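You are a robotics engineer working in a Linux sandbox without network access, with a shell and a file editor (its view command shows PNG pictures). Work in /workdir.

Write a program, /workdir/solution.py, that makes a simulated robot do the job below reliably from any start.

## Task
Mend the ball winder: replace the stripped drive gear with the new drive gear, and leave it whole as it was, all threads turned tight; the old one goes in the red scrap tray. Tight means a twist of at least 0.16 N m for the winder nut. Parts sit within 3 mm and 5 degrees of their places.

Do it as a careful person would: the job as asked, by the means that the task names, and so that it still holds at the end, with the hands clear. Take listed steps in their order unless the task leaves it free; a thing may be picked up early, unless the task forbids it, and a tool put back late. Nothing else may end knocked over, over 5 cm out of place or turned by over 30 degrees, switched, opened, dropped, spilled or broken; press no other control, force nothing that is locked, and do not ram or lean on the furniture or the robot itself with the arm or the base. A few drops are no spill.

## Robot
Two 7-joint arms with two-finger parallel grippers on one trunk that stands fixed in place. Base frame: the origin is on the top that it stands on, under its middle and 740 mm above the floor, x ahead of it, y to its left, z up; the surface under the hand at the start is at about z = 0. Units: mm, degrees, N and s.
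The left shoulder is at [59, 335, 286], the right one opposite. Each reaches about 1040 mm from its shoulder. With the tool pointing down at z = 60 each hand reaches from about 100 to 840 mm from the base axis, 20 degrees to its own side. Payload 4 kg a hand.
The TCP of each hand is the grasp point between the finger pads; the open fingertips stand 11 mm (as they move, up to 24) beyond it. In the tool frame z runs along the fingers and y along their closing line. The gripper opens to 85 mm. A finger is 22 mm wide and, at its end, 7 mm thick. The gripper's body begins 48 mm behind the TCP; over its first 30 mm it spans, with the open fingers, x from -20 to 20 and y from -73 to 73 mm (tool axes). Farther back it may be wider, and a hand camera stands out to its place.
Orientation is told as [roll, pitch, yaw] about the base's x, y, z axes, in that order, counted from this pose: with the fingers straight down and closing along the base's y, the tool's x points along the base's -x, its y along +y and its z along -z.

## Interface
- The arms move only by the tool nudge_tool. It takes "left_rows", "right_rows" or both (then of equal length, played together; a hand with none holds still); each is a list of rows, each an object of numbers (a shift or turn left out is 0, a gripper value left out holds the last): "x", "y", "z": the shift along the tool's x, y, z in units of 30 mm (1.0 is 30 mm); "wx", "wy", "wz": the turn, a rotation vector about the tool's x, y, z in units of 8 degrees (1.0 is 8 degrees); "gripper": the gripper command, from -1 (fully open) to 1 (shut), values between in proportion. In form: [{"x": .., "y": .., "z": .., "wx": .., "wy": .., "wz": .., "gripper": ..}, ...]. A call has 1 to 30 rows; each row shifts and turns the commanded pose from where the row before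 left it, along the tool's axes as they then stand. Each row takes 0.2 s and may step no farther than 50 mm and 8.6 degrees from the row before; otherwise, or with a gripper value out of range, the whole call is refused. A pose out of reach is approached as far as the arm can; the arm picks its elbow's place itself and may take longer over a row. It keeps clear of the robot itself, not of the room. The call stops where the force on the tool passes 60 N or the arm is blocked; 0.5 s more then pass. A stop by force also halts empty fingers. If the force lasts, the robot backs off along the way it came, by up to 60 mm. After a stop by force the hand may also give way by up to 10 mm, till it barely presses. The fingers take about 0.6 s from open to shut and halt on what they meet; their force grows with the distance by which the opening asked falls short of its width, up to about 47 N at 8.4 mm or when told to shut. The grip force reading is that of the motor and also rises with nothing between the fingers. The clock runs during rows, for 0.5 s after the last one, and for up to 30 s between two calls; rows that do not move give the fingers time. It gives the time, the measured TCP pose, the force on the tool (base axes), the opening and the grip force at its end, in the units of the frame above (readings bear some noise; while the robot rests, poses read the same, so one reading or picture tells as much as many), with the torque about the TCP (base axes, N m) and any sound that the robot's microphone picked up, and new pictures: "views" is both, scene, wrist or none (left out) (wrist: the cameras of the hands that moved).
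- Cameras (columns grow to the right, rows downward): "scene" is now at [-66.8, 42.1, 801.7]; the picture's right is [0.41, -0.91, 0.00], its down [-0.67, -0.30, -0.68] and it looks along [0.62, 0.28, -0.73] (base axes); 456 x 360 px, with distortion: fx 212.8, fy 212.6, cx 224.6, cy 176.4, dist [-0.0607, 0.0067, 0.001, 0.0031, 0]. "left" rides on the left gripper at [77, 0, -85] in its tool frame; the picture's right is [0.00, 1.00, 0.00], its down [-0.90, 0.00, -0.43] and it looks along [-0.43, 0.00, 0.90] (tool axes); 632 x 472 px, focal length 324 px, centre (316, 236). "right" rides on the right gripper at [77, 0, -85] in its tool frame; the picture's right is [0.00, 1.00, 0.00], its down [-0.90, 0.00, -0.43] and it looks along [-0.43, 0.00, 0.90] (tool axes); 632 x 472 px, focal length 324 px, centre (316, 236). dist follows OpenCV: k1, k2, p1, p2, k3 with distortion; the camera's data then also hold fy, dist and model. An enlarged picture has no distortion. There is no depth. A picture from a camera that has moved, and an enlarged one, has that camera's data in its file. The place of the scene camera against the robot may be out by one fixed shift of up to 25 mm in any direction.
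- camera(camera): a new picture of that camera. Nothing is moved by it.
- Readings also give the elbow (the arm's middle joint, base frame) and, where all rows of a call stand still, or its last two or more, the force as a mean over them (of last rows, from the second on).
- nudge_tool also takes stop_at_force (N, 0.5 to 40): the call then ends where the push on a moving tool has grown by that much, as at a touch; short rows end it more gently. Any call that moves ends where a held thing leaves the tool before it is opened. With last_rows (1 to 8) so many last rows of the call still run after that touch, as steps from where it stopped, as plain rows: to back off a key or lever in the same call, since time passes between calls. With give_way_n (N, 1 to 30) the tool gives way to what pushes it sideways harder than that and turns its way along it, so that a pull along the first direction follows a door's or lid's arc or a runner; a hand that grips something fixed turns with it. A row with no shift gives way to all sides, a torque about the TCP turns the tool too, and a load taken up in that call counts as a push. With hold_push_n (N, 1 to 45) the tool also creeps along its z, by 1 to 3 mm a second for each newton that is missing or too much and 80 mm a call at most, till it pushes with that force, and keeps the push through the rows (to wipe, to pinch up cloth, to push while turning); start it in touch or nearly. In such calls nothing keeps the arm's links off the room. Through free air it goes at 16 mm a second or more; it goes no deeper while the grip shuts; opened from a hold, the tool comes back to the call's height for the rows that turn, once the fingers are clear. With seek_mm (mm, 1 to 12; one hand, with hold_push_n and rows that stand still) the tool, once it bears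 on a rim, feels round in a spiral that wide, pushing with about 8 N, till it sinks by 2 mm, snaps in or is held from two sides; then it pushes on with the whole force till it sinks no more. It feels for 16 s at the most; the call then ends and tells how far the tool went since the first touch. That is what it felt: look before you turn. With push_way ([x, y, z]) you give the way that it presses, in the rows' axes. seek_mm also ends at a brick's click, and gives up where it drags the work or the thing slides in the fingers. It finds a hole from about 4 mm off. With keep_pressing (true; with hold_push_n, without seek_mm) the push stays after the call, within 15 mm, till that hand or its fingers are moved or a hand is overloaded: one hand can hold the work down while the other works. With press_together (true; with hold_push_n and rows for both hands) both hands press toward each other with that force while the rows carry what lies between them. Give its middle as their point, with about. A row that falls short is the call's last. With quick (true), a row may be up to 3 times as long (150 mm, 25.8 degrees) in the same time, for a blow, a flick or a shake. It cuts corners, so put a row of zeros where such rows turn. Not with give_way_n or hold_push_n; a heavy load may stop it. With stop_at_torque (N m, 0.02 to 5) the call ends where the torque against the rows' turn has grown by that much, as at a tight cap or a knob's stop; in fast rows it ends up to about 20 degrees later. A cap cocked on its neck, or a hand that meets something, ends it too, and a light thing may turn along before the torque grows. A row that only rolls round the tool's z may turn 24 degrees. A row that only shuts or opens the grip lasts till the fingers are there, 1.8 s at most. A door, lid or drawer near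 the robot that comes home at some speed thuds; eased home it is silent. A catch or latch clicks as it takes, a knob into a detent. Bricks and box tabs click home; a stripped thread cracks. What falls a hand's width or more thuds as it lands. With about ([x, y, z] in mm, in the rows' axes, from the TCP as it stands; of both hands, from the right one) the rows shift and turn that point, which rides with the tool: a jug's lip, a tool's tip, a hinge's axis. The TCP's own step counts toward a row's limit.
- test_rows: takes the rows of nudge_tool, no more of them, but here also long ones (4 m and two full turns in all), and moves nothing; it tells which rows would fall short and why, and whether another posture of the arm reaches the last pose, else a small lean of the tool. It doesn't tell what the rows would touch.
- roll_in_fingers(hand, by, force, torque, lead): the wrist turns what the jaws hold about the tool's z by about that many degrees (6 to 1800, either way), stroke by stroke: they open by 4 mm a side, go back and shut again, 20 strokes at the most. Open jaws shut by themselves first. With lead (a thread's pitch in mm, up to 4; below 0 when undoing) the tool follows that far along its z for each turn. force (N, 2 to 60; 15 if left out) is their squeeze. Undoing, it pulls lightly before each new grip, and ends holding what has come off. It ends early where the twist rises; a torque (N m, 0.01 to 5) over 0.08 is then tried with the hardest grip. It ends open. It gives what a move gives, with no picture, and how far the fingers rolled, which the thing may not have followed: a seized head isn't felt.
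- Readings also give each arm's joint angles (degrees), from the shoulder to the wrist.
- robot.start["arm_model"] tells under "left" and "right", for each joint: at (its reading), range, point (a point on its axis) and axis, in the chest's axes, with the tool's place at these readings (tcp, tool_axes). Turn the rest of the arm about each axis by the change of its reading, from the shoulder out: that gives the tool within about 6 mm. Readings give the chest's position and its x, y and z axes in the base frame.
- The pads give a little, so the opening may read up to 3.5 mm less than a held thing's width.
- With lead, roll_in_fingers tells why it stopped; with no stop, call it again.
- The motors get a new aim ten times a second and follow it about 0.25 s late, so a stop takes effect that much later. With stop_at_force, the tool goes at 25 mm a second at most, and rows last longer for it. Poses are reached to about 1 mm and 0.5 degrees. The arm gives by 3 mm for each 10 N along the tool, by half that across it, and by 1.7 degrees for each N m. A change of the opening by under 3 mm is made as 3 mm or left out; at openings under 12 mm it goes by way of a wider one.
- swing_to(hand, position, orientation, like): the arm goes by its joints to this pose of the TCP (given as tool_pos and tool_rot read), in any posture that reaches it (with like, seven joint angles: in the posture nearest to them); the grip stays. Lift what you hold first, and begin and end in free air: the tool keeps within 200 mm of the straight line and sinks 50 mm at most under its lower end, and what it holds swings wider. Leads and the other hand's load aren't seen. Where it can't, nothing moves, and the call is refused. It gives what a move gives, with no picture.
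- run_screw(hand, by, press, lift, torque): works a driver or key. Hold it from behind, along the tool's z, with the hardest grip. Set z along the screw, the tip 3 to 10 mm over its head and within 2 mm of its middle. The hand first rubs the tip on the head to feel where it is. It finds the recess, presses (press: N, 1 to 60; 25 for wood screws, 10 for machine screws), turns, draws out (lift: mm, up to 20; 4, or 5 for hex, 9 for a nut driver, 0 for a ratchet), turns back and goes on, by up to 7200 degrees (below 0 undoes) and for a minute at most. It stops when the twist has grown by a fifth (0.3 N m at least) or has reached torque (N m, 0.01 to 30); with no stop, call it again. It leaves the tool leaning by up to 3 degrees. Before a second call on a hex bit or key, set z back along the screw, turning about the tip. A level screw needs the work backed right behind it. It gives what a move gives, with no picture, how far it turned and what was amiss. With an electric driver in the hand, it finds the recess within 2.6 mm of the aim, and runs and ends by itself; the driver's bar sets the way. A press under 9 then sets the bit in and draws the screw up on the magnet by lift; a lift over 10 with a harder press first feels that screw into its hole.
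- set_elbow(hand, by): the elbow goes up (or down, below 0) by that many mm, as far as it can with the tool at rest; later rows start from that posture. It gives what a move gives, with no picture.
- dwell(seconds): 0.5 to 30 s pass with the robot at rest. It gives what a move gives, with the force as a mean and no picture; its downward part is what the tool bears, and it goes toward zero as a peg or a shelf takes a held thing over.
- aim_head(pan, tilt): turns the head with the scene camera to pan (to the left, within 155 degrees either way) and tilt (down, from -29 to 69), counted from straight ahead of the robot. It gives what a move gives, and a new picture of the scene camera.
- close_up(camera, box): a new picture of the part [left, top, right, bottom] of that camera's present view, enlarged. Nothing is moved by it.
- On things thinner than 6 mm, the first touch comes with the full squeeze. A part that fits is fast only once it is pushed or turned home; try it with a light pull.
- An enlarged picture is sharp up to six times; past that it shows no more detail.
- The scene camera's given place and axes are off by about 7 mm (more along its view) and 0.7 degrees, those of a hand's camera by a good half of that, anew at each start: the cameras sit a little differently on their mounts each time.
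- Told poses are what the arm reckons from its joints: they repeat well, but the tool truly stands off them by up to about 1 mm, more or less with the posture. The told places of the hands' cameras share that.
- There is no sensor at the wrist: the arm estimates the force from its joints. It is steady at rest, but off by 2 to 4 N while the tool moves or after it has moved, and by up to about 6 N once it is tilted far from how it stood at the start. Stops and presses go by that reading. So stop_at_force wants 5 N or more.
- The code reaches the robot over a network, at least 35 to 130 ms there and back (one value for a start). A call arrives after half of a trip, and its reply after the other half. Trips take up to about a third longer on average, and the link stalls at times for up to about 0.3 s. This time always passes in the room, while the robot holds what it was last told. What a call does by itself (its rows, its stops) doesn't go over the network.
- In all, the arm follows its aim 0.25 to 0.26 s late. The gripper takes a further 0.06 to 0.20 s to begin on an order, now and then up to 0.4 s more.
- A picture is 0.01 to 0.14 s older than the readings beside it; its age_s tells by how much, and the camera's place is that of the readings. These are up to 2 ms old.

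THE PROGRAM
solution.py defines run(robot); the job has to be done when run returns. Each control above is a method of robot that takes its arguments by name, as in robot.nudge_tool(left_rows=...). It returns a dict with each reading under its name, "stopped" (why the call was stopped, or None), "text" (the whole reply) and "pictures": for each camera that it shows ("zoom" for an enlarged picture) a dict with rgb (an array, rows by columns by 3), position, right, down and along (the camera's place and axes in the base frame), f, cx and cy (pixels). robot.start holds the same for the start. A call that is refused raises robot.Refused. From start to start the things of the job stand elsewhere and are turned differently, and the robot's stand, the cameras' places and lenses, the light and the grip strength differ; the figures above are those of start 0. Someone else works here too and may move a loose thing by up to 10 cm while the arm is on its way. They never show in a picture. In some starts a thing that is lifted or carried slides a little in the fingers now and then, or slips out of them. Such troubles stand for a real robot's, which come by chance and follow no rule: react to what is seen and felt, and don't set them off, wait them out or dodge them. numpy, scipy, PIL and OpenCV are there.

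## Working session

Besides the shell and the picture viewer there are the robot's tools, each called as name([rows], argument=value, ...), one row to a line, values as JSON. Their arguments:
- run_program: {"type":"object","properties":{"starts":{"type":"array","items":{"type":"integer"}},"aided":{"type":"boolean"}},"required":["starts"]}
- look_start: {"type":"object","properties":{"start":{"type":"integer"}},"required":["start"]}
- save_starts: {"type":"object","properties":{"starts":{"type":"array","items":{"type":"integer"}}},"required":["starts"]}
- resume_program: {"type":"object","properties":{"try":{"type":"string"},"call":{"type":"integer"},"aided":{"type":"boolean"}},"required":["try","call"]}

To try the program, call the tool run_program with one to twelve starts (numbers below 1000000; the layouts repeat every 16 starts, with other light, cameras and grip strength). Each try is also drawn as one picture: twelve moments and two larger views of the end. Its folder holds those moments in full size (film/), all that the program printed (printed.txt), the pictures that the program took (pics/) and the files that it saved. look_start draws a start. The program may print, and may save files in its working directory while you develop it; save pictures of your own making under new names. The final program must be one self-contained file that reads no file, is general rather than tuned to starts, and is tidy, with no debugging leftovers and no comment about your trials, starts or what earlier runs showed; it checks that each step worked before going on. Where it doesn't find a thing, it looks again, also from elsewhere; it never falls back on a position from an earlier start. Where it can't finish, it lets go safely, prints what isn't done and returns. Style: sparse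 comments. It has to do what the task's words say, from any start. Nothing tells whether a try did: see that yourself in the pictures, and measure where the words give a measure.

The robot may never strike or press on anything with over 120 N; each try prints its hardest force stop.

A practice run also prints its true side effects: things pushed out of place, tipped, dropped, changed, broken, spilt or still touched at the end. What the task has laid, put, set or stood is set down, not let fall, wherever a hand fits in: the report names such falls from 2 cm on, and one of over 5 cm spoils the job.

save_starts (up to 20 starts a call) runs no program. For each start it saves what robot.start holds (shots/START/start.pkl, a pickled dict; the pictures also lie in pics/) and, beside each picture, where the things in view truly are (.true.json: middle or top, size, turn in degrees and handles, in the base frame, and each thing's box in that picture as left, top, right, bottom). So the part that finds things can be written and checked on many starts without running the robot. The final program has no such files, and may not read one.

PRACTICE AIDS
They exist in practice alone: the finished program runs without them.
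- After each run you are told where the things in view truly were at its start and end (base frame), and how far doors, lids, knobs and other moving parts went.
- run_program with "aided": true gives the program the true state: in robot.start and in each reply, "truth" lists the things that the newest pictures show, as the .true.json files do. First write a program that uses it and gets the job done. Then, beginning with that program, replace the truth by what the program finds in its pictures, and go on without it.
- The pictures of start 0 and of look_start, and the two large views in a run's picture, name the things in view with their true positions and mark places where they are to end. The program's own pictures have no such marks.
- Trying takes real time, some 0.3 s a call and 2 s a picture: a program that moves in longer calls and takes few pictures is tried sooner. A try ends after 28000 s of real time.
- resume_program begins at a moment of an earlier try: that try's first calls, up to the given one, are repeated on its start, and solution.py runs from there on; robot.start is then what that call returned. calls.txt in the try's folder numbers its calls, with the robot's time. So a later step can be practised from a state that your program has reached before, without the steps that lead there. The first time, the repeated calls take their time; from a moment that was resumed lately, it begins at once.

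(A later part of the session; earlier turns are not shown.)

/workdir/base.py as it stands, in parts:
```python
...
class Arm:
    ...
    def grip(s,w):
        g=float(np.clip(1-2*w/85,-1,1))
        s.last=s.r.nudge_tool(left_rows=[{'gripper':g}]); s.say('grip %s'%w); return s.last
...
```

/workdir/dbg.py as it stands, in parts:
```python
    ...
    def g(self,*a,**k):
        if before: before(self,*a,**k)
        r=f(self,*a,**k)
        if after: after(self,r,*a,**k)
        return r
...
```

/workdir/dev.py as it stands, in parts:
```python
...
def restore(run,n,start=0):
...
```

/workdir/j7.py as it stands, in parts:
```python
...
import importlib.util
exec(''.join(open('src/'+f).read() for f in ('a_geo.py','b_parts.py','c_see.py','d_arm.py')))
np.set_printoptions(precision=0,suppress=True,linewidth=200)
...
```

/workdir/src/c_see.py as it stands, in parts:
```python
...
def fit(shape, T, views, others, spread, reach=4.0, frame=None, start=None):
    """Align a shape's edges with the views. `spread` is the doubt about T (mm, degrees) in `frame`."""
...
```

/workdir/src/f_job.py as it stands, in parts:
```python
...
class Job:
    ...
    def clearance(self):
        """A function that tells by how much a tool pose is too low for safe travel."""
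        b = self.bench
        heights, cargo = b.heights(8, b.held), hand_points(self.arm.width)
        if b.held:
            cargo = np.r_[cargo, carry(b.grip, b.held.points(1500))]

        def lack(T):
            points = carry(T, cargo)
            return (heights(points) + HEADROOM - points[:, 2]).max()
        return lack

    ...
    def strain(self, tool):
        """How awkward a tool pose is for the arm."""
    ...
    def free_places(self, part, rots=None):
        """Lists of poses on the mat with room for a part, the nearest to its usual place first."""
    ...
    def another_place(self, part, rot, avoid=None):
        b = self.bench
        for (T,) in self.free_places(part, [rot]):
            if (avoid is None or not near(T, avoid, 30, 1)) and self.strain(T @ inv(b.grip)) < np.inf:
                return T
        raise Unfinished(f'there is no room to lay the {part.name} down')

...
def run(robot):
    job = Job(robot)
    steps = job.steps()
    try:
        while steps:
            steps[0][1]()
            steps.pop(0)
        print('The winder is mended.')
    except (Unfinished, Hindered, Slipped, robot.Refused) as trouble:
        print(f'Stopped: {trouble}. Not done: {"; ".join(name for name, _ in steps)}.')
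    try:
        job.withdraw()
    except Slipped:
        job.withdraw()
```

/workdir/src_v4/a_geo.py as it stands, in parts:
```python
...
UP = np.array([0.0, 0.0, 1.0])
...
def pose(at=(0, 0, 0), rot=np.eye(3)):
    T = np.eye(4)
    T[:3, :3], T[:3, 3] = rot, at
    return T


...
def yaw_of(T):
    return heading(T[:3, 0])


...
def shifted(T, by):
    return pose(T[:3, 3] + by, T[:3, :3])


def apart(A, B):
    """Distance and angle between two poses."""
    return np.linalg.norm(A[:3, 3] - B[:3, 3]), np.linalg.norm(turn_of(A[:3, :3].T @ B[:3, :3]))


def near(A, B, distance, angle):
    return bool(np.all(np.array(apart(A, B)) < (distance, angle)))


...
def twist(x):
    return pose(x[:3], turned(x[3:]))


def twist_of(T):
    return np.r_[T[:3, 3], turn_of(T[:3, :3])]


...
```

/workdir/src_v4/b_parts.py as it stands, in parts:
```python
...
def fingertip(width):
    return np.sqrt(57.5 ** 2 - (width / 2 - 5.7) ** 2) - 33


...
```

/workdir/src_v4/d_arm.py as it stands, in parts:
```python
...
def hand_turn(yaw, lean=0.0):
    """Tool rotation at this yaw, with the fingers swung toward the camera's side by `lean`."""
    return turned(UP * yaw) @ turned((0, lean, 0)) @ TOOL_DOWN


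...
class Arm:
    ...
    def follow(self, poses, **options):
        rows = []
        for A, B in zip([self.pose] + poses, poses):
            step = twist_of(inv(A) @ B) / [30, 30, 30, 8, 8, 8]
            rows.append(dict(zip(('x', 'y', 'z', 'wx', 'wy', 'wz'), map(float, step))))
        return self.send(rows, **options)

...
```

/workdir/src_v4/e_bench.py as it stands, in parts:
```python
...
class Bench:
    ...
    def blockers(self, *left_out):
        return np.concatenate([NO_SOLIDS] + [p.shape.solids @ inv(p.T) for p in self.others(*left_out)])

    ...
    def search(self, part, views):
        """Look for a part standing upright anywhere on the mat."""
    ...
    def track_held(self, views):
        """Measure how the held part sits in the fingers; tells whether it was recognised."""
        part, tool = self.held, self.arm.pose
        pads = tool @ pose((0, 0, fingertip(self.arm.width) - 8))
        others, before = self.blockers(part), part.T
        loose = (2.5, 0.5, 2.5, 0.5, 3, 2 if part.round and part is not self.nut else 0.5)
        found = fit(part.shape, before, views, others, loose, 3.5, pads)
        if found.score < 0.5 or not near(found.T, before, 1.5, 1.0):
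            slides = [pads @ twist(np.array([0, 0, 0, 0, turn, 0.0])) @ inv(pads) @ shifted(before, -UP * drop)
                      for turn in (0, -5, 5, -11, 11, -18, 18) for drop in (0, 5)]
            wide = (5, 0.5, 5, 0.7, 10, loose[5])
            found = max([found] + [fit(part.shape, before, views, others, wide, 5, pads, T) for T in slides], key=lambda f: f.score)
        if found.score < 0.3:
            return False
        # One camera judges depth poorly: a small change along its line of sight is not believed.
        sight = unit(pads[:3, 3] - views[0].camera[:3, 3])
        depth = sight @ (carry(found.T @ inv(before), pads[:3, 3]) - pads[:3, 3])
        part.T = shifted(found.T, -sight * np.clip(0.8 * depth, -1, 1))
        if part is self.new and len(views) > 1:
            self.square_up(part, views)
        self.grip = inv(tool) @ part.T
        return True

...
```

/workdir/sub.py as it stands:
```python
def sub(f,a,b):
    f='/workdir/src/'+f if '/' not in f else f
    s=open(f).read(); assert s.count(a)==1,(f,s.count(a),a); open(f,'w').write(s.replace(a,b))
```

```bash
cd /workdir && for d in runs/034_*; do echo == $d; grep -h "trying\|STOP\|NOT free\|DROPPED\|locate\|Stopped\|Traceback\|Error\|nut height\|mended\|REST" $d/printed.txt | cut -c1-175; done; grep -v "moved" runs/034_start14/printed.txt | tail -45 | cut -c1-170
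```

```text
== runs/034_start14
  53.8 #### DROPPED bobbin row 12 of 13 [100. 150.  14.  -0.  -0.   0.]
bobbin: it slipped out of the fingers; trying again
  71.3    locate bobbin True [ 97.22 148.52   0.1    0.11  -0.09 -86.15] mounted False spot [100. 150.] ERR [ 0.2   0.19 -0.44] yaw -0.3 tilt 0
 100.5    nut height 0.28
 216.9    nut height 6.00
 230.1 #### DROPPED nut row 8 of 12 [-39.32 111.85  34.08  -0.     0.02   0.01]
nut: it slipped out of the fingers; trying again
 247.4    locate nut True [-40.48 109.4   -0.18   0.12   0.28 -26.34] mounted False spot [-40. 121.] ERR [-0.29 -0.51 -0.72] yaw -15.4 tilt 0
 247.4 REST from [2.7, 16.2, -9.5, 125.0, 69.9, 38.7, -112.2]
 291.1 #### DROPPED crank row 5 of 15 [-18.05  72.17  71.78  -0.06  -1.11   0.04]
crank: it slipped out of the fingers; trying again
 307.7    locate crank True [-11.93  90.92  15.33 -90.81   0.38  -0.11] mounted False spot [-34. 108.] ERR [ 0.   -0.81  0.03] yaw -0.4 tilt 90
 307.7 REST from [63.4, 29.5, 66.0, 132.9, 62.9, 8.5, -113.2]
 373.0 #### DROPPED bridge row 14 of 20 [-209.71  125.75   41.33    0.03   -0.      0.01]
bridge: it slipped out of the fingers; trying again
 389.4    locate bridge True [-202.86  121.57   -0.09   -1.11    0.01    0.47] mounted False spot [-242.  145.] ERR [-0.04 -0.62 -0.13] yaw 0.4 tilt 0
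 455.3 #### DROPPED stripped drive gear row 11 of 18 [-223.03   -0.03   62.05   -0.03   -0.03   -0.  ]
stripped drive gear: it slipped out of the fingers; trying again
 472.1    locate stripped drive gear True [-215.18    2.73   18.54    4.08  -10.74  -41.75] mounted False spot [-261.    0.] ERR [-0.09 -0.75  0.06] yaw -42.5 tilt 11
 515.8 #### DROPPED new drive gear row 12 of 24 [ 88.27  78.42 106.58   0.01  -0.02 -75.24]
new drive gear: it slipped out of the fingers; trying again
 531.9    locate new drive gear True [ 91.21  78.46  56.04  21.13  -2.69 -50.86] mounted False spot [53. 61.] ERR [-0.38 -0.27 -0.47] yaw 26.6 tilt 21
 531.9 REST from [-2.3, 27.0, -12.2, 115.5, 84.0, 39.4, -122.3]
 589.2 #### DROPPED bridge row 9 of 20 [-121.2    72.39   65.09   -0.01    0.08   -0.07]
bridge: it slipped out of the fingers; trying again
 606.6    locate bridge True [-122.07   74.3    26.65   -3.18   -1.75    0.93] mounted False spot [-88.  54.] ERR [-0.14  0.25 -0.4 ] yaw -0.1 tilt 3
 682.0 #### DROPPED crank row 0 of 32 [-38.35 197.34  14.38   0.08   0.   144.48]
crank: it slipped out of the fingers; trying again
 698.5    locate crank True [-39.29 199.95  -0.18  -0.04   0.27 144.59] mounted False spot [-23. 171.] ERR [-0.13  0.29 -0.18] yaw -0.5 tilt 0
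 770.9 #### DROPPED nut row 9 of 12 [-29.53  -0.49 106.    -0.01  -0.02   0.22]
nut: it slipped out of the fingers; trying again
 787.5    locate nut True [ -28.73   53.     45.21   21.85 -178.26   -0.83] mounted False spot [-30.  -1.] ERR [-0.04 -0.27 -0.33] yaw -3.1 tilt 180
 787.5 REST from [18.4, 27.5, -5.2, 113.2, 71.8, 46.1, -123.6]
 840.9    locate nut True [ -30.23  122.48   13.82  100.5    47.02 -105.49] mounted False spot [-40. 120.] ERR [-0.37 -0.42 -0.18] yaw 3.6 tilt 90
 874.2    STOP stopped in row 4 (left hand): the force on the tool changed by as much as was asked; the c  F [-1.5, 1.2, 2.6] g 27.2  []
Stopped: there is no room to lay the nut down. Not done: fit and tighten the nut; fit the bobbin; check the tray.
 884.4    STOP stopped in row 28 (left hand): the force on the tool changed by as much as was asked; the   F [-3.0, -0.5, 2.5] g 27.2  []
 887.4 REST from [21.8, 68.7, 7.1, 115.8, -77.8, -78.7, -5.6]
== runs/034_start3
  56.7 #### DROPPED bobbin row 9 of 13 [ 96.69 133.32  43.76  -0.     0.    -0.  ]
bobbin: it slipped out of the fingers; trying again
  74.4    locate bobbin True [ 95.34 127.2    0.55   0.03   0.   -85.61] mounted False spot [100. 150.] ERR [-0.5   0.37 -0.65] yaw 0.3 tilt 0
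 104.3    nut height 0.26
 220.3    nut height 6.35
 234.3 #### DROPPED nut row 3 of 12 [-32.46  32.07  83.9    0.09   0.16   0.02]
nut: it slipped out of the fingers; trying again
 252.3    locate nut True [-31.89  55.77  45.29 -22.06 178.54   1.42] mounted False spot [-36.  64.] ERR [-0.49 -0.13 -0.9 ] yaw -22.0 tilt 180
 252.3 REST from [17.5, 21.4, -1.4, 124.5, 77.8, 40.7, -129.1]
 307.7    locate nut True [ -29.43  122.5    14.42  -31.65 -101.27   95.11] mounted False spot [-39. 119.] ERR [-0.4   0.31 -0.23] yaw 0.6 tilt 90
 356.4 #### DROPPED crank row 12 of 15 [  2.   190.    24.57  -0.     0.    -0.  ]
crank: it slipped out of the fingers; trying again
 373.9    locate crank True [  1.4  182.94   0.58   0.05  -0.05  -0.53] mounted False spot [-20. 190.] ERR [ 0.27  0.53 -0.13] yaw 0.4 tilt 0
 428.3 #### DROPPED bridge row 7 of 20 [-96.64  58.43  76.81  -0.02  -0.08  -0.02]
bridge: it slipped out of the fingers; trying again
 447.0    locate bridge True [-99.35  60.48  27.39  -4.34  -2.41   0.16] mounted False spot [-130.   77.] ERR [-0.31 -0.69 -1.33] yaw 0.2 tilt 5
 516.9 #### DROPPED stripped drive gear row 15 of 18 [-290.     -0.22   46.12    0.      0.      0.06]
stripped drive gear: it slipped out of the fingers; trying again
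 535.5    locate stripped drive gear True [-285.94    1.28    4.69    0.04    0.04  -48.06] mounted False spot [-290.   -0.] ERR [-0.01  0.59 -0.01] yaw 41.9 tilt 0
 583.9 #### DROPPED new drive gear row 19 of 29 [ 31.06  48.49 115.66   0.03  -0.   -88.72]
new drive gear: it slipped out of the fingers; trying again
 602.1    locate new drive gear True [ 26.98  68.35  18.16 -12.55  -6.93 -45.14] mounted False spot [11. 35.] ERR [-0.19 -0.58 -0.21] yaw -40.6 tilt 14
 602.1 REST from [27.1, 26.6, 17.2, 116.4, 70.5, 31.5, -118.8]
 661.1 #### DROPPED bridge row 3 of 20 [-217.08  130.06   29.74   -0.01    0.13    0.07]
bridge: it slipped out of the fingers; trying again
 679.6    locate bridge True [-221.39  132.54    0.07    0.51    0.07    0.08] mounted False spot [-185.  112.] ERR [-0.42  0.24 -0.63] yaw 0.0 tilt 0
 758.6 #### DROPPED crank row 7 of 13 [-22.12  45.21  82.03  -0.     0.03   0.42]
crank: it slipped out of the fingers; trying again
 776.5    locate crank True [-17.84  58.47  30.61   0.05   0.12   2.76] mounted False spot [-49.   9.] ERR [ 0.13 -0.03 -0.04] yaw -0.3 tilt 0
 840.1 #### DROPPED nut row 9 of 12 [ -30.02   -0.18  107.16    0.09    0.06 -179.72]
nut: it slipped out of the fingers; trying again
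 858.3    locate nut True [ -23.11   41.96   45.33 -166.78   65.69   -0.14] mounted False spot [-28.   0.] ERR [-0.15  0.16 -0.87] yaw 5.0 tilt 180
 913.7    locate nut True [ -53.86  115.87   14.37 -109.62   64.18 -126.62] mounted False spot [-42. 122.] ERR [ 0.35  0.27 -0.35] yaw 0.4 tilt 90
 913.7 REST from [5.2, 16.0, -6.2, 125.4, 69.6, 37.6, -112.3]
 980.0    nut height 6.28
1063.0    nut height 1.25
1099.2    STOP the twist at the wrist rose to the torque asked for  F [1.2, -0.7, -0.6] g 41.2 350.0 []
1119.9    STOP the twist at the wrist rose to the torque asked for  F [0.4, -1.1, 0.4] g 41.2 2.0 []
1123.2    nut height 0.63
1146.0 #### DROPPED bobbin row 11 of 12 [ 69.77   0.02  94.77  -0.01   0.04 -90.25]
bobbin: it slipped out of the fingers; trying again
1164.0    locate bobbin True [70.03 -0.12 54.39  0.04 -0.02 -0.32] mounted True spot [71.  1.] ERR [-0.45  0.34 -0.8 ] yaw -0.4 tilt 0
The winder is mended.
1204.7 REST from [-29.7, 6.5, -44.2, 108.8, 6.9, 51.8, -5.8]
== runs/034_start8
  52.9 #### DROPPED bobbin row 11 of 13 [100.   150.    36.47   0.     0.    -0.  ]
bobbin: it slipped out of the fingers; trying again
  70.1    locate bobbin True [ 98.91 151.62   0.83  -0.08  -0.19 -86.05] mounted False spot [100. 151.] ERR [ 0.48 -1.96  0.03] yaw 0.1 tilt 0
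 100.2    nut height 0.28
 216.8    nut height 5.85
 230.6 #### DROPPED nut row 4 of 12 [-34.13  47.33  73.84  -0.1    0.06   0.09]
nut: it slipped out of the fingers; trying again
 247.6    locate nut True [-34.41  47.5   29.47   0.4    0.05 -49.83] mounted False spot [-38.  80.] ERR [ 0.37 -1.9  -1.32] yaw -38.7 tilt 0
 288.1 #### DROPPED crank row 9 of 15 [ -5.68 144.79  43.13  -0.01  -0.49   0.01]
crank: it slipped out of the fingers; trying again
 304.8    locate crank True [   0.51  166.61   16.55 -102.32    0.99   -0.61] mounted False spot [-23. 181.] ERR [ 0.64 -1.28 -0.6 ] yaw 0.1 tilt 102
 304.8 REST from [-2.0, 11.9, -2.5, 130.9, 75.4, 29.9, -110.4]
 372.3 #### DROPPED bridge row 9 of 20 [-129.68   77.33   66.44   -0.1    -0.05    0.04]
bridge: it slipped out of the fingers; trying again
 390.2    locate bridge True [-120.6    68.9    26.04   -5.47   -2.42    5.52] mounted False spot [-162.   96.] ERR [ 0.13 -1.3  -1.29] yaw -0.2 tilt 5
 455.7 #### DROPPED stripped drive gear row 1 of 18 [-30.97  -0.46 106.56  -0.15  -0.18   0.18]
stripped drive gear: it slipped out of the fingers; trying again
 472.9    locate stripped drive gear True [-30.68  -0.22  20.13   0.14   0.08 -40.62] mounted True spot [-69.  -1.] ERR [-0.01 -1.54 -0.16] yaw -41.5 tilt 0
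 493.7    STOP stopped in row 10 (left hand): the held thing left the tool; the commanded pose is now the  F [0.3, 0.7, 0.4] g 5.6  []
stripped drive gear: it slipped out of the fingers; trying again
 512.3    locate stripped drive gear True [-30.97  -0.49  19.63   0.14  -0.08 -47.4 ] mounted True spot [-31.   0.] ERR [ 0.35 -2.49 -0.66] yaw 41.7 tilt 0
 563.4 #### DROPPED new drive gear row 0 of 23 [272.92  85.57  37.8   -0.05  -0.12 -20.6 ]
new drive gear: it slipped out of the fingers; trying again
 571.3    STOP None  F [-0.3, 1.1, 0.6] g 85.1  ['left hand out of reach, approached as far as the arm can: row 2 (row 2: joint 4 at its end (1 is at the shoulder); short by 3
 571.3 REST from [-26.4, 70.4, -22.7, 1.1, 23.6, 92.1, -9.3]
 589.8    locate new drive gear True [273.29  84.66   1.04  -0.07  -0.07 -36.64] mounted False spot [273.  85.] ERR [ 1.1  -2.14  0.75] yaw -17.5 tilt 0
 613.0    STOP stopped in row 4 (left hand): the held thing left the tool; the commanded pose is now the   F [1.3, 0.7, 0.9] g 0.0  []
new drive gear: it slipped out of the fingers; trying again
 621.4    STOP None  F [0.5, -0.4, 0.8] g 85.1  ['left hand out of reach, approached as far as the arm can: row 3 (row 3: joint 4 at its end (1 is at the shoulder); short by 5
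 621.4 REST from [-26.4, 69.6, -1.0, 1.9, 1.9, 93.5, -12.3]
 622.6    STOP None  F [-0.7, 0.8, 0.3] g 85.1  ['left hand out of reach, approached as far as the arm can: row 1 (row 1: joint 4 at its end (1 is at the shoulder); short by 8
 640.1    locate new drive gear True [271.7   83.05   1.04  -0.13  -0.06 -39.26] mounted False spot [268.  85.] ERR [ 0.93 -2.31  0.75] yaw -24.1 tilt 0
 728.0 #### DROPPED bridge row 15 of 20 [-24.84  13.79 102.58  -0.03   0.02  -0.1 ]
bridge: it slipped out of the fingers; trying again
 746.2    locate bridge True [-31.55  41.09  29.94  -1.04   0.07  -2.59] mounted False spot [0. 0.] ERR [ 0.44 -2.49 -0.36] yaw 0.5 tilt 0
 826.0 #### DROPPED crank row 19 of 33 [-29.13  80.53  69.53   0.06  -0.03  52.38]
crank: it slipped out of the fingers; trying again
 847.6    locate crank True [-11.21 105.41  12.13 -32.79   9.6   51.36] mounted False spot [-46.  51.] ERR [ 0.49 -1.92  0.26] yaw 0.0 tilt 33
 847.6 REST from [44.6, 24.5, 30.1, 123.8, 67.7, 30.2, -123.2]
 913.7 #### DROPPED nut row 0 of 12 [-40.97 119.06  23.88  -0.01  -0.01  -0.11]
nut: it slipped out of the fingers; trying again
 930.9    locate nut True [-40.64 118.24  -0.77   0.17   0.65 -32.25] mounted False spot [-39. 103.] ERR [ 1.14 -1.88 -1.56] yaw 18.9 tilt 0
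 930.9 REST from [40.0, 19.7, 29.6, 131.2, 79.4, 28.2, -131.0]
 967.2    nut height 6.48
1053.4    nut height 1.32
1086.5    STOP the twist at the wrist rose to the torque asked for  F [-0.8, 0.9, 1.6] g 41.3 273.0 []
1098.2    STOP the twist at the wrist rose to the torque asked for  F [-0.9, 0.6, 1.4] g 41.3 0.0 []
1102.8    nut height 0.70
1122.6 #### DROPPED bobbin row 10 of 12 [ 70.33  -1.6  112.37   0.    -0.01 -89.94]
bobbin: it slipped out of the fingers; trying again
1139.9    locate bobbin True [ 76.86 -49.8   51.95 121.24   9.92 -19.49] mounted False spot [70. -2.] ERR [ 0.79 -3.25 -0.42] yaw 0.5 tilt 122
The winder is mended.
1231.9 REST from [-25.6, 6.2, -39.9, 108.7, 6.0, 51.7, -5.2]
 787.5 REST from [18.4, 27.5, -5.2, 113.2, 71.8, 46.1, -123.6]
 800.0    rested [-13.9, 18.6, 0.2, 70.3, 0.1, 91.1, 0.9] time: 800.0 | left_tool_pos: [495.0, 438.6, 380.9] | left_tool_rot: [-0.2, 0.0, -166.8] | left_ft_force: [1.1, 0
 805.1 LOOK L73 [-40.43  59.47 111.44] roll 1 slack 389 cpu 183.5
 805.1    conv nut True score 0.71 seen 421 paint 0.94 share 1.00 [ -28.65   53.28   44.49   21.88 -178.52    0.88]
 805.1    measure nut True [ -28.65   53.28   44.49   21.88 -178.52    0.88] ERR [ 0.09 -0.14 -1.05] yaw -3.1 tilt 180
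 812.0 PARK nut 
 817.9 LOOK L74 [-26.35 134.52  41.74] roll 70 slack 83 cpu 183.7
 817.9    held nut True 0.64 change [0.07 5.37 0.04] [-1.6  -0.05  1.01] ERR [-1.44 -1.87 -0.43] yaw -4.6 tilt 90
 821.2    lower gap 0.1 F [-0.7, -1.2, 2.2] lateral [ 0.28 -0.09]
 821.2    release width 27.2
 825.0 LOOK L75 [-23.81 136.22  66.34] roll 69 slack 68 cpu 184.1
 825.0    conv nut False score 0.16 seen 557 paint 0.57 share 1.00 [-33.84 127.15  15.72  64.78 -63.21   1.36]
 825.0    measure nut False [-34.34 125.29  13.7   63.69 -63.59   0.33] ERR [-4.39  2.29 -0.34] yaw 1.2 tilt 90
 825.0 FIND nut 
 825.0 EXAMINE nut 
 830.8 LOOK L76 [-77.41 136.26 233.64] roll 0 slack 234 cpu 184.3
 835.8 LOOK L77 [-38.66 215.53 213.64] roll 107 slack 194 cpu 184.5
 840.9 LOOK L78 [-160.02  111.57  197.34] roll 34 slack 383 cpu 184.7
 840.9    winder 0.63 1658 [-0.47 -0.66 -0.36 -0.01  0.01 -0.05]
 840.9    locate nut True [ -30.23  122.48   13.82  100.5    47.02 -105.49] mounted False spot [-40. 120.] ERR [-0.37 -0.42 -0.18] yaw 3.6 tilt 90
 840.9 PICK nut 
 840.9    plan nut lean 66 w 28 slants 25 66 rolls -108 43 end [-40. 120.   0.   0.   0.   0.]
 857.8 LOOK L79 [-49.28 107.68  69.74] roll -108 slack 252 cpu 194.5
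 857.8    conv nut True score 0.73 seen 372 paint 0.92 share 1.00 [ -29.83  122.65   14.09  101.05   47.28 -105.04]
 857.8    measure nut True [ -29.83  122.65   14.09  101.05   47.28 -105.04] ERR [ 0.03 -0.25  0.02] yaw -1.8 tilt 90
 863.7 PARK nut 
 871.2 LOOK L80 [-56.3  116.22  47.44] roll 43 slack 341 cpu 194.8
 871.2    held nut True 0.75 change [ -0.   -18.44   0.01] [-1.86 -0.05 -3.51] ERR [-1.4 -0.4 -0.4] yaw -29.6 tilt 1
 874.2    STOP stopped in row 4 (left hand): the force on the tool changed by as much as was asked; the c  F [-1.5, 1.2, 2.6] g 27.2  []
 875.0    lower gap 24.1 F [-0.3, 2.5, 4.9] lateral [ 0.07 -0.15]
 877.2 LOOK L81 [-59.05 114.73 103.94] roll 43 slack 337 cpu 195.1
 877.2    conv stripped drive gear False score 0.00 seen 0 paint 0.00 share 0.00 [-289.38   -1.27    4.05   -0.11   -0.01  -89.81]
 877.2    measure stripped drive gear False [-289.38   -1.27    4.05   -0.11   -0.01  -89.81] ERR [0.21 0.36 0.01] yaw -41.9 tilt 0
 877.2    search stripped drive gear False ERR [0.21 0.36 0.01] yaw -41.9 tilt 0
 877.2    conv bobbin True score 0.63 seen 143 paint 0.81 share 0.84 [100.59 149.8   -0.61  -0.01   0.   -90.31]
 877.2    measure bobbin True [100.59 149.8   -0.61  -0.01   0.   -90.31] ERR [ 0.83  0.06 -1.15] yaw -0.4 tilt 0
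 877.2    conv scrap tray False score 0.00 seen 0 paint 0.00 share 0.00 [-290.04   -0.63    0.      0.      0.      0.01]
 877.2    measure scrap tray False [-290.04   -0.63    0.21   -0.15    0.02    0.01] ERR [0.24 0.28 0.17] yaw -0.1 tilt 0
 877.2    search scrap tray False ERR [0.24 0.28 0.17] yaw -0.1 tilt 0
Stopped: there is no room to lay the nut down. Not done: fit and tighten the nut; fit the bobbin; check the tray.
 884.4    STOP stopped in row 28 (left hand): the force on the tool changed by as much as was asked; the   F [-3.0, -0.5, 2.5] g 27.2  []
 884.4    release width 27.2
 887.4 REST from [21.8, 68.7, 7.1, 115.8, -77.8, -78.7, -5.6]
 907.1    rested [-14.0, 18.5, 0.3, 70.5, -0.1, 90.9, 0.8] time: 907.1 | left_tool_pos: [495.3, 438.5, 380.9] | left_tool_rot: [0.0, 0.2, -166.5] | left_ft_force: [0.8, 1
                                                                                                                                                                          
```

View /workdir/runs/034_start14/L080.jpg

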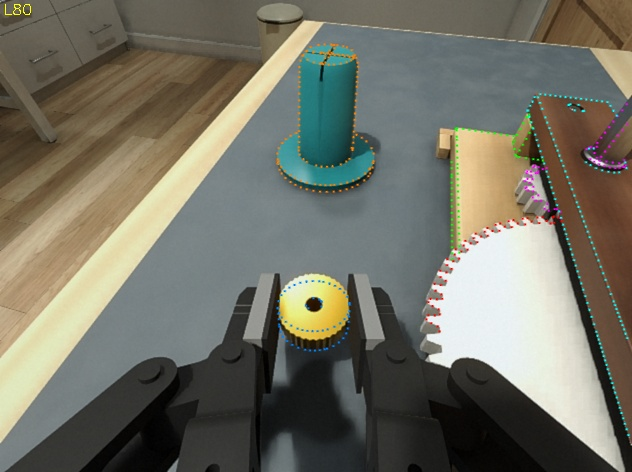

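```bash
cd /workdir && cat > /tmp/t.py <<'EOF'
exec(open('/workdir/dev.py').read())
j,b,views=restore('034_start14',80,14)
p=b.nut; print(j.W(p.T), j.arm.reply['left_joint angles'], j.arm.reply['left_tool_rot'],j.arm.reply['left_ft_force'])
t=j.arm.reply['truth']; print([x for x in (t['things'] if isinstance(t,dict) else t) if 'nut' in x['name']])
tool=j.arm.pose; pads=tool@pose((0,0,fingertip(j.arm.width)-8)); before=p.T; others=b.blockers(p)
f=fit(p.shape,before,views,others,(2.5,.5,2.5,.5,3,.5),3.5,pads); print(j.W(f.T),f.score,f.seen)
for turn in (0,-5,5,-11,11,-18,18):
  for drop in (0,5):
    T=pads @ twist(np.array([0, 0, 0, 0, turn, 0.0])) @ inv(pads) @ shifted(before, -UP * drop)
    f=fit(p.shape,before,views,others,(5,.5,5,.7,10,.5),5,pads,T); print(turn,drop,j.W(f.T),'%.2f %.0f'%(f.score,f.seen))
EOF
python3 /tmp/t.py; grep -h "held nut" runs/034*/printed.txt runs/02[46]*/printed.txt | cut -c1-170
```

```text
[-40.7  120.48  23.8    0.14  -0.29   0.21] [12.8, 59.9, 1.0, 117.6, -73.4, -64.8, 2.5] [-0.2, 66.3, -120.1] [-0.9, 0.2, 0.9]
[{'name': 'winder nut', 'centre': [579.0, 509.0, 42.0], 'size': [28.0, 28.0, 15.0], 'yaw': -106.0, 'tilt': 1, 'foot_top_z': [35.0, 50.0]}]
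[-40.1  120.64  23.15   0.42  -1.74   0.22] 0.7068688592181845 106.6278759526052
0 0 [-40.05 120.65  23.12   0.44  -1.85   0.2 ] 0.71 106
0 5 [-40.05 120.65  23.11   0.44  -1.85   0.2 ] 0.71 107
-5 0 [-40.02 120.68  23.07   0.49  -1.89   0.21] 0.71 107
-5 5 [-40.02 120.68  23.06   0.49  -1.9    0.21] 0.71 107
5 0 [-40.05 120.65  23.11   0.44  -1.85   0.2 ] 0.71 106
5 5 [-40.05 120.65  23.11   0.44  -1.85   0.2 ] 0.71 106
-11 0 [-40.02 120.68  23.07   0.49  -1.89   0.21] 0.71 107
-11 5 [-40.02 120.68  23.07   0.49  -1.89   0.21] 0.71 107
11 0 [-40.01 120.68  23.06   0.5   -1.91   0.21] 0.70 106
11 5 [-32.36 122.8   19.28   5.99 -21.95   0.21] 0.44 95
-18 0 [-40.02 120.68  23.07   0.49  -1.88   0.21] 0.71 107
-18 5 [-40.01 120.68  23.06   0.5   -1.9    0.21] 0.71 107
18 0 [-44.08 119.61  22.64  -4.66  17.51   0.23] 0.75 86
18 5 [-44.47 119.51  22.56  -5.3   19.91   0.23] 0.74 84
 271.6    held nut True 0.63 change [ 0.2  -0.14 -0.  ] [ 0.1  -0.04  0.31] ERR [0.15 0.41 0.26] yaw -15.3 tilt 0
 817.9    held nut True 0.64 change [0.07 5.37 0.04] [-1.6  -0.05  1.01] ERR [-1.44 -1.87 -0.43] yaw -4.6 tilt 90
 871.2    held nut True 0.75 change [ -0.   -18.44   0.01] [-1.86 -0.05 -3.51] ERR [-1.4 -0.4 -0.4] yaw -29.6 tilt 1
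 282.7    held nut True 0.70 change [0.08 4.26 0.05] [-1.5  -0.02  1.22] ERR [-2.03 -1.46 -1.16] yaw -4.2 tilt 90
 332.0    held nut True 0.72 change [-0.01  0.03  0.06] [ 0.23 -0.11  0.35] ERR [-0.26 -0.63 -1.14] yaw -10.2 tilt 22
 883.9    held nut True 0.65 change [-0.24  4.41  0.14] [0.7  0.17 0.54] ERR [ 0.64 -0.72  0.61] yaw 1.2 tilt 91
 943.9    held nut True 0.71 change [-0.03  0.25 -0.03] [-0.26 -0.05  0.66] ERR [-0.55 -0.34 -0.96] yaw 43.9 tilt 22
 967.5    held nut True 0.64 change [ 0.   -0.54 -0.  ] [-0.03 -0.11  0.27] ERR [-0.95  0.37 -0.52] yaw 44.0 tilt 0
 267.6    held nut True 0.64 change [-0.07 -0.19 -0.02] [-0.14  0.44  0.13] ERR [-0.32 -1.58 -0.97] yaw -39.0 tilt 0
 955.8    held nut True 0.62 change [-0.1  -0.01 -0.  ] [0.22 0.4  0.4 ] ERR [-0.24 -1.31 -0.21] yaw 16.9 tilt 0
 303.2    held nut True 0.50 change [ 0.04 -0.02 -0.03] [-0.34  0.05  0.6 ] ERR [-0.37  0.18 -1.69] yaw 44.4 tilt 0
 972.3    held nut True 0.61 change [-0.13  0.14  0.01] [-0.04  0.08  0.15] ERR [-0.86 -0.11 -0.46] yaw 3.2 tilt 0
 266.4    held nut True 0.58 change [-0.   -0.23  0.02] [-0.05 -0.13  0.05] ERR [-0.2  -0.12  0.32] yaw 4.0 tilt 0
 899.6    held nut True 0.68 change [ 0.16 -0.28  0.  ] [-0.4  -0.09 -0.1 ] ERR [-0.    1.05 -0.05] yaw -37.7 tilt 1
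 287.9    held nut True 0.66 change [-0.06  0.13 -0.1 ] [-0.06 -0.1   0.4 ] ERR [ 0.17  0.12 -0.35] yaw -13.2 tilt 0
 901.5    held nut True 0.62 change [-0.16  5.51 -0.09] [-1.91 -0.2   2.2 ] ERR [-2.45 -2.54 -1.41] yaw -19.4 tilt 90
 274.2    held nut True 0.64 change [ 0.09 -0.54  0.  ] [-0.69  0.21  0.46] ERR [-0.62 -0.39 -1.05] yaw -40.3 tilt 0
 275.2    held nut True 0.65 change [ 0.68 -0.61 -0.31] [-0.55  0.03  1.07] ERR [-0.98 -1.64 -0.29] yaw -41.1 tilt 2
 263.8    held nut True 0.63 change [-0.16  0.2  -0.01] [ 0.01 -0.07  0.03] ERR [ 0.76  1.04 -0.06] yaw -4.2 tilt 0
```

```bash
cd /workdir && python3 - <<'EOF'
exec(open('sub.py').read())
sub('e_bench.py','''            found = max([found] + [fit(part.shape, before, views, others, wide, 5, pads, T) for T in slides], key=lambda f: f.score)
''','''            fits = [found] + [fit(part.shape, before, views, others, wide, 5, pads, T) for T in slides]
            found = max(fits, key=lambda f: f.score - 0.005 * apart(f.T, before)[1])
''')
sub('f_job.py','''        b = self.bench
        for (T,) in self.free_places(part, [rot]):
            if (avoid is None or not near(T, avoid, 30, 1)) and self.strain(T @ inv(b.grip)) < np.inf:
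                return T
''','''        """A free place for the held part, turned like this or else as it hangs from an upright hand."""
        b = self.bench
        for attitude in (rot, hand_turn(yaw_of(b.home) - 180) @ b.grip[:3, :3]):
            for (T,) in self.free_places(part, [attitude]):
                if (avoid is None or not near(T, avoid, 30, 1)) and self.strain(T @ inv(b.grip)) < np.inf:
                    return T
''')
EOF
cat > /tmp/t.py <<'EOF'
exec(open('/workdir/dev.py').read())
import re
for run in sorted(glob.glob('/workdir/runs/02[1346]*')+glob.glob('/workdir/runs/03[134]*')):
    name=os.path.basename(run); st=int(name.split('start')[1]); L=None
    for line in open(run+'/printed.txt'):
        m=re.search(r'LOOK L(\d+)',line)
        if m: L=int(m.group(1))
        m=re.search(r'held .* True \S+ change \[(.*?)\] \[(.*?)\]',line)
        if m:
            a,d=(np.linalg.norm([float(x) for x in g.split()]) for g in m.groups())
            if a>3 or d>3:
                j,b,views=restore(name,L,st%16); g=b.grip; b.track_held(views[:1])
                print(name,L,line.strip()[10:150],'NOW',twist_of(b.grip@inv(g))[3:])
j,b,views=restore('034_start14',81,14); print(j.W(j.another_place(b.nut,b.home[:3,:3])))
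EOF
python3 /tmp/t.py
```

```text
021_start0 25 eld new drive gear True 0.57 change [-3.91 -0.04  5.5 ] [ 1.59 -0.01  1.  ] ERR [ 0.87 -0.29 -0.73] yaw 0.3 tilt 0 NOW [-0.5  -0.05  0.57]
023_start0 19 eld bridge True 0.73 change [-0.24 -0.58  0.19] [0.56 0.16 4.5 ] ERR [0.67 0.27 0.2 ] yaw -0.2 tilt 0 NOW [-0.24 -0.58  0.19]
023_start0 28 eld new drive gear True 0.59 change [-3.74 -0.02  5.6 ] [ 0.94 -0.02  0.7 ] ERR [ 0.41 -0.26 -0.31] yaw 0.4 tilt 0 NOW [-0.31  0.01  0.67]
024_start4 91 eld nut True 0.62 change [-0.16  5.51 -0.09] [-1.91 -0.2   2.2 ] ERR [-2.45 -2.54 -1.41] yaw -19.4 tilt 90 NOW [-0.16  5.51 -0.09]
026_start11 30 eld crank True 0.70 change [ 0.08 -5.14  0.11] [-1.52  0.22  0.31] ERR [-0.21 -2.29 -0.68] yaw 1.7 tilt 4 NOW [ 0.08 -5.14  0.11]
031_start1 5 held bobbin True 0.52 change [ 0.14 -3.6  -3.64] [-1.13  0.62 -0.14] ERR [ 0.12  0.18 -2.26] yaw 14.4 tilt 107 NOW [ 0.09 -0.13 -3.6 ]
034_start14 74 eld nut True 0.64 change [0.07 5.37 0.04] [-1.6  -0.05  1.01] ERR [-1.44 -1.87 -0.43] yaw -4.6 tilt 90 NOW [0.07 5.37 0.04]
034_start14 80 eld nut True 0.75 change [ -0.   -18.44   0.01] [-1.86 -0.05 -3.51] ERR [-1.4 -0.4 -0.4] yaw -29.6 tilt 1 NOW [-0.03  1.47 -0.1 ]
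034_start3 21 eld nut True 0.70 change [0.08 4.26 0.05] [-1.5  -0.02  1.22] ERR [-2.03 -1.46 -1.16] yaw -4.2 tilt 90 NOW [0.08 4.26 0.05]
034_start3 78 eld nut True 0.65 change [-0.24  4.41  0.14] [0.7  0.17 0.54] ERR [ 0.64 -0.72  0.61] yaw 1.2 tilt 91 NOW [-0.24  4.41  0.14]
034_start8 63 eld new drive gear True 0.66 change [-3.36 -0.14  4.74] [-0.02  0.39  0.01] ERR [ 0.21 -1.56  0.22] yaw 0.2 tilt 0 NOW [ 0.06 -0.09 -0.18]
034_start8 80 eld crank True 0.73 change [ 0.02  0.13 -0.32] [0.06 0.53 4.24] ERR [-1.   -1.5  -0.22] yaw 0.3 tilt 1 NOW [ 0.09  0.03 -0.29]
[-47.46 120.    12.91 -11.05  83.9  -12.14]
```

```bash
cd /workdir && python3 - <<'EOF'
exec(open('sub.py').read())
sub('d_arm.py','''        rows = []
        for A, B in zip([self.pose] + poses, poses):
''','''        poses = [T for A, B in zip([self.pose] + poses, poses) for T in ([B] if near(A, B, 49, 8.5) else self.line(A, B))]
        rows = []
        for A, B in zip([self.pose] + poses, poses):
''')
sub('f_job.py','''    except (Unfinished, Hindered, Slipped, robot.Refused) as trouble:
''','''    except Exception as trouble:
''')
EOF
rm -rf src_v5; cp -r src src_v5; ./build.sh; cp solution.py solution_035.py; grep -n "#" solution.py | grep -v "^[0-9]*:# ---\|# ----" ; grep -n "open(\|pickle\|truth\|print(" solution.py; tail -35 solution.py
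```

```text
1767 solution.py
308:# Log red/green and blue/green against the mat, from pale to deep, and the spread about that line.
763:# Where pads can take a part: at x, between two heights, across this width, from these sides.
1132:        # One camera judges depth poorly: a small change along its line of sight is not believed.
1617:                print(f'{part.name}: {trouble}; trying again')
1723:                print(f'{nut.name}: {trouble}; trying again')
1761:        print('The winder is mended.')
1763:        print(f'Stopped: {trouble}. Not done: {"; ".join(name for name, _ in steps)}.')
            self.scrap()

    def steps(self):
        b = self.bench
        return ([('find the winder, the tray and the new gear', self.survey)]
                + [(f'take off the {p.name}', partial(self.take_off, p)) for p in (b.bobbin, b.nut, b.crank, b.bridge)]
                + [('put the stripped gear in the tray', self.scrap)]
                + [(f'fit the {p.name}', partial(self.put_on, p)) for p in (b.new, b.bridge, b.crank)]
                + [('fit and tighten the nut', self.fasten), ('fit the bobbin', partial(self.put_on, b.bobbin)),
                   ('check the tray', self.check_tray)])

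    def withdraw(self):
        """Set down whatever is held and take the hand clear."""
        arm, b = self.arm, self.bench
        if arm.holding:
            arm.rise(b.home[2, 3] - 5 - carry(arm.pose @ b.grip, b.held.points())[:, 2].min(), 2.5, stop_at_force=10)
        self.release()
        if b.home is not None:
            self.rest()


def run(robot):
    job = Job(robot)
    steps = job.steps()
    try:
        while steps:
            steps[0][1]()
            steps.pop(0)
        print('The winder is mended.')
    except Exception as trouble:
        print(f'Stopped: {trouble}. Not done: {"; ".join(name for name, _ in steps)}.')
    try:
        job.withdraw()
    except Slipped:
        job.withdraw()
```

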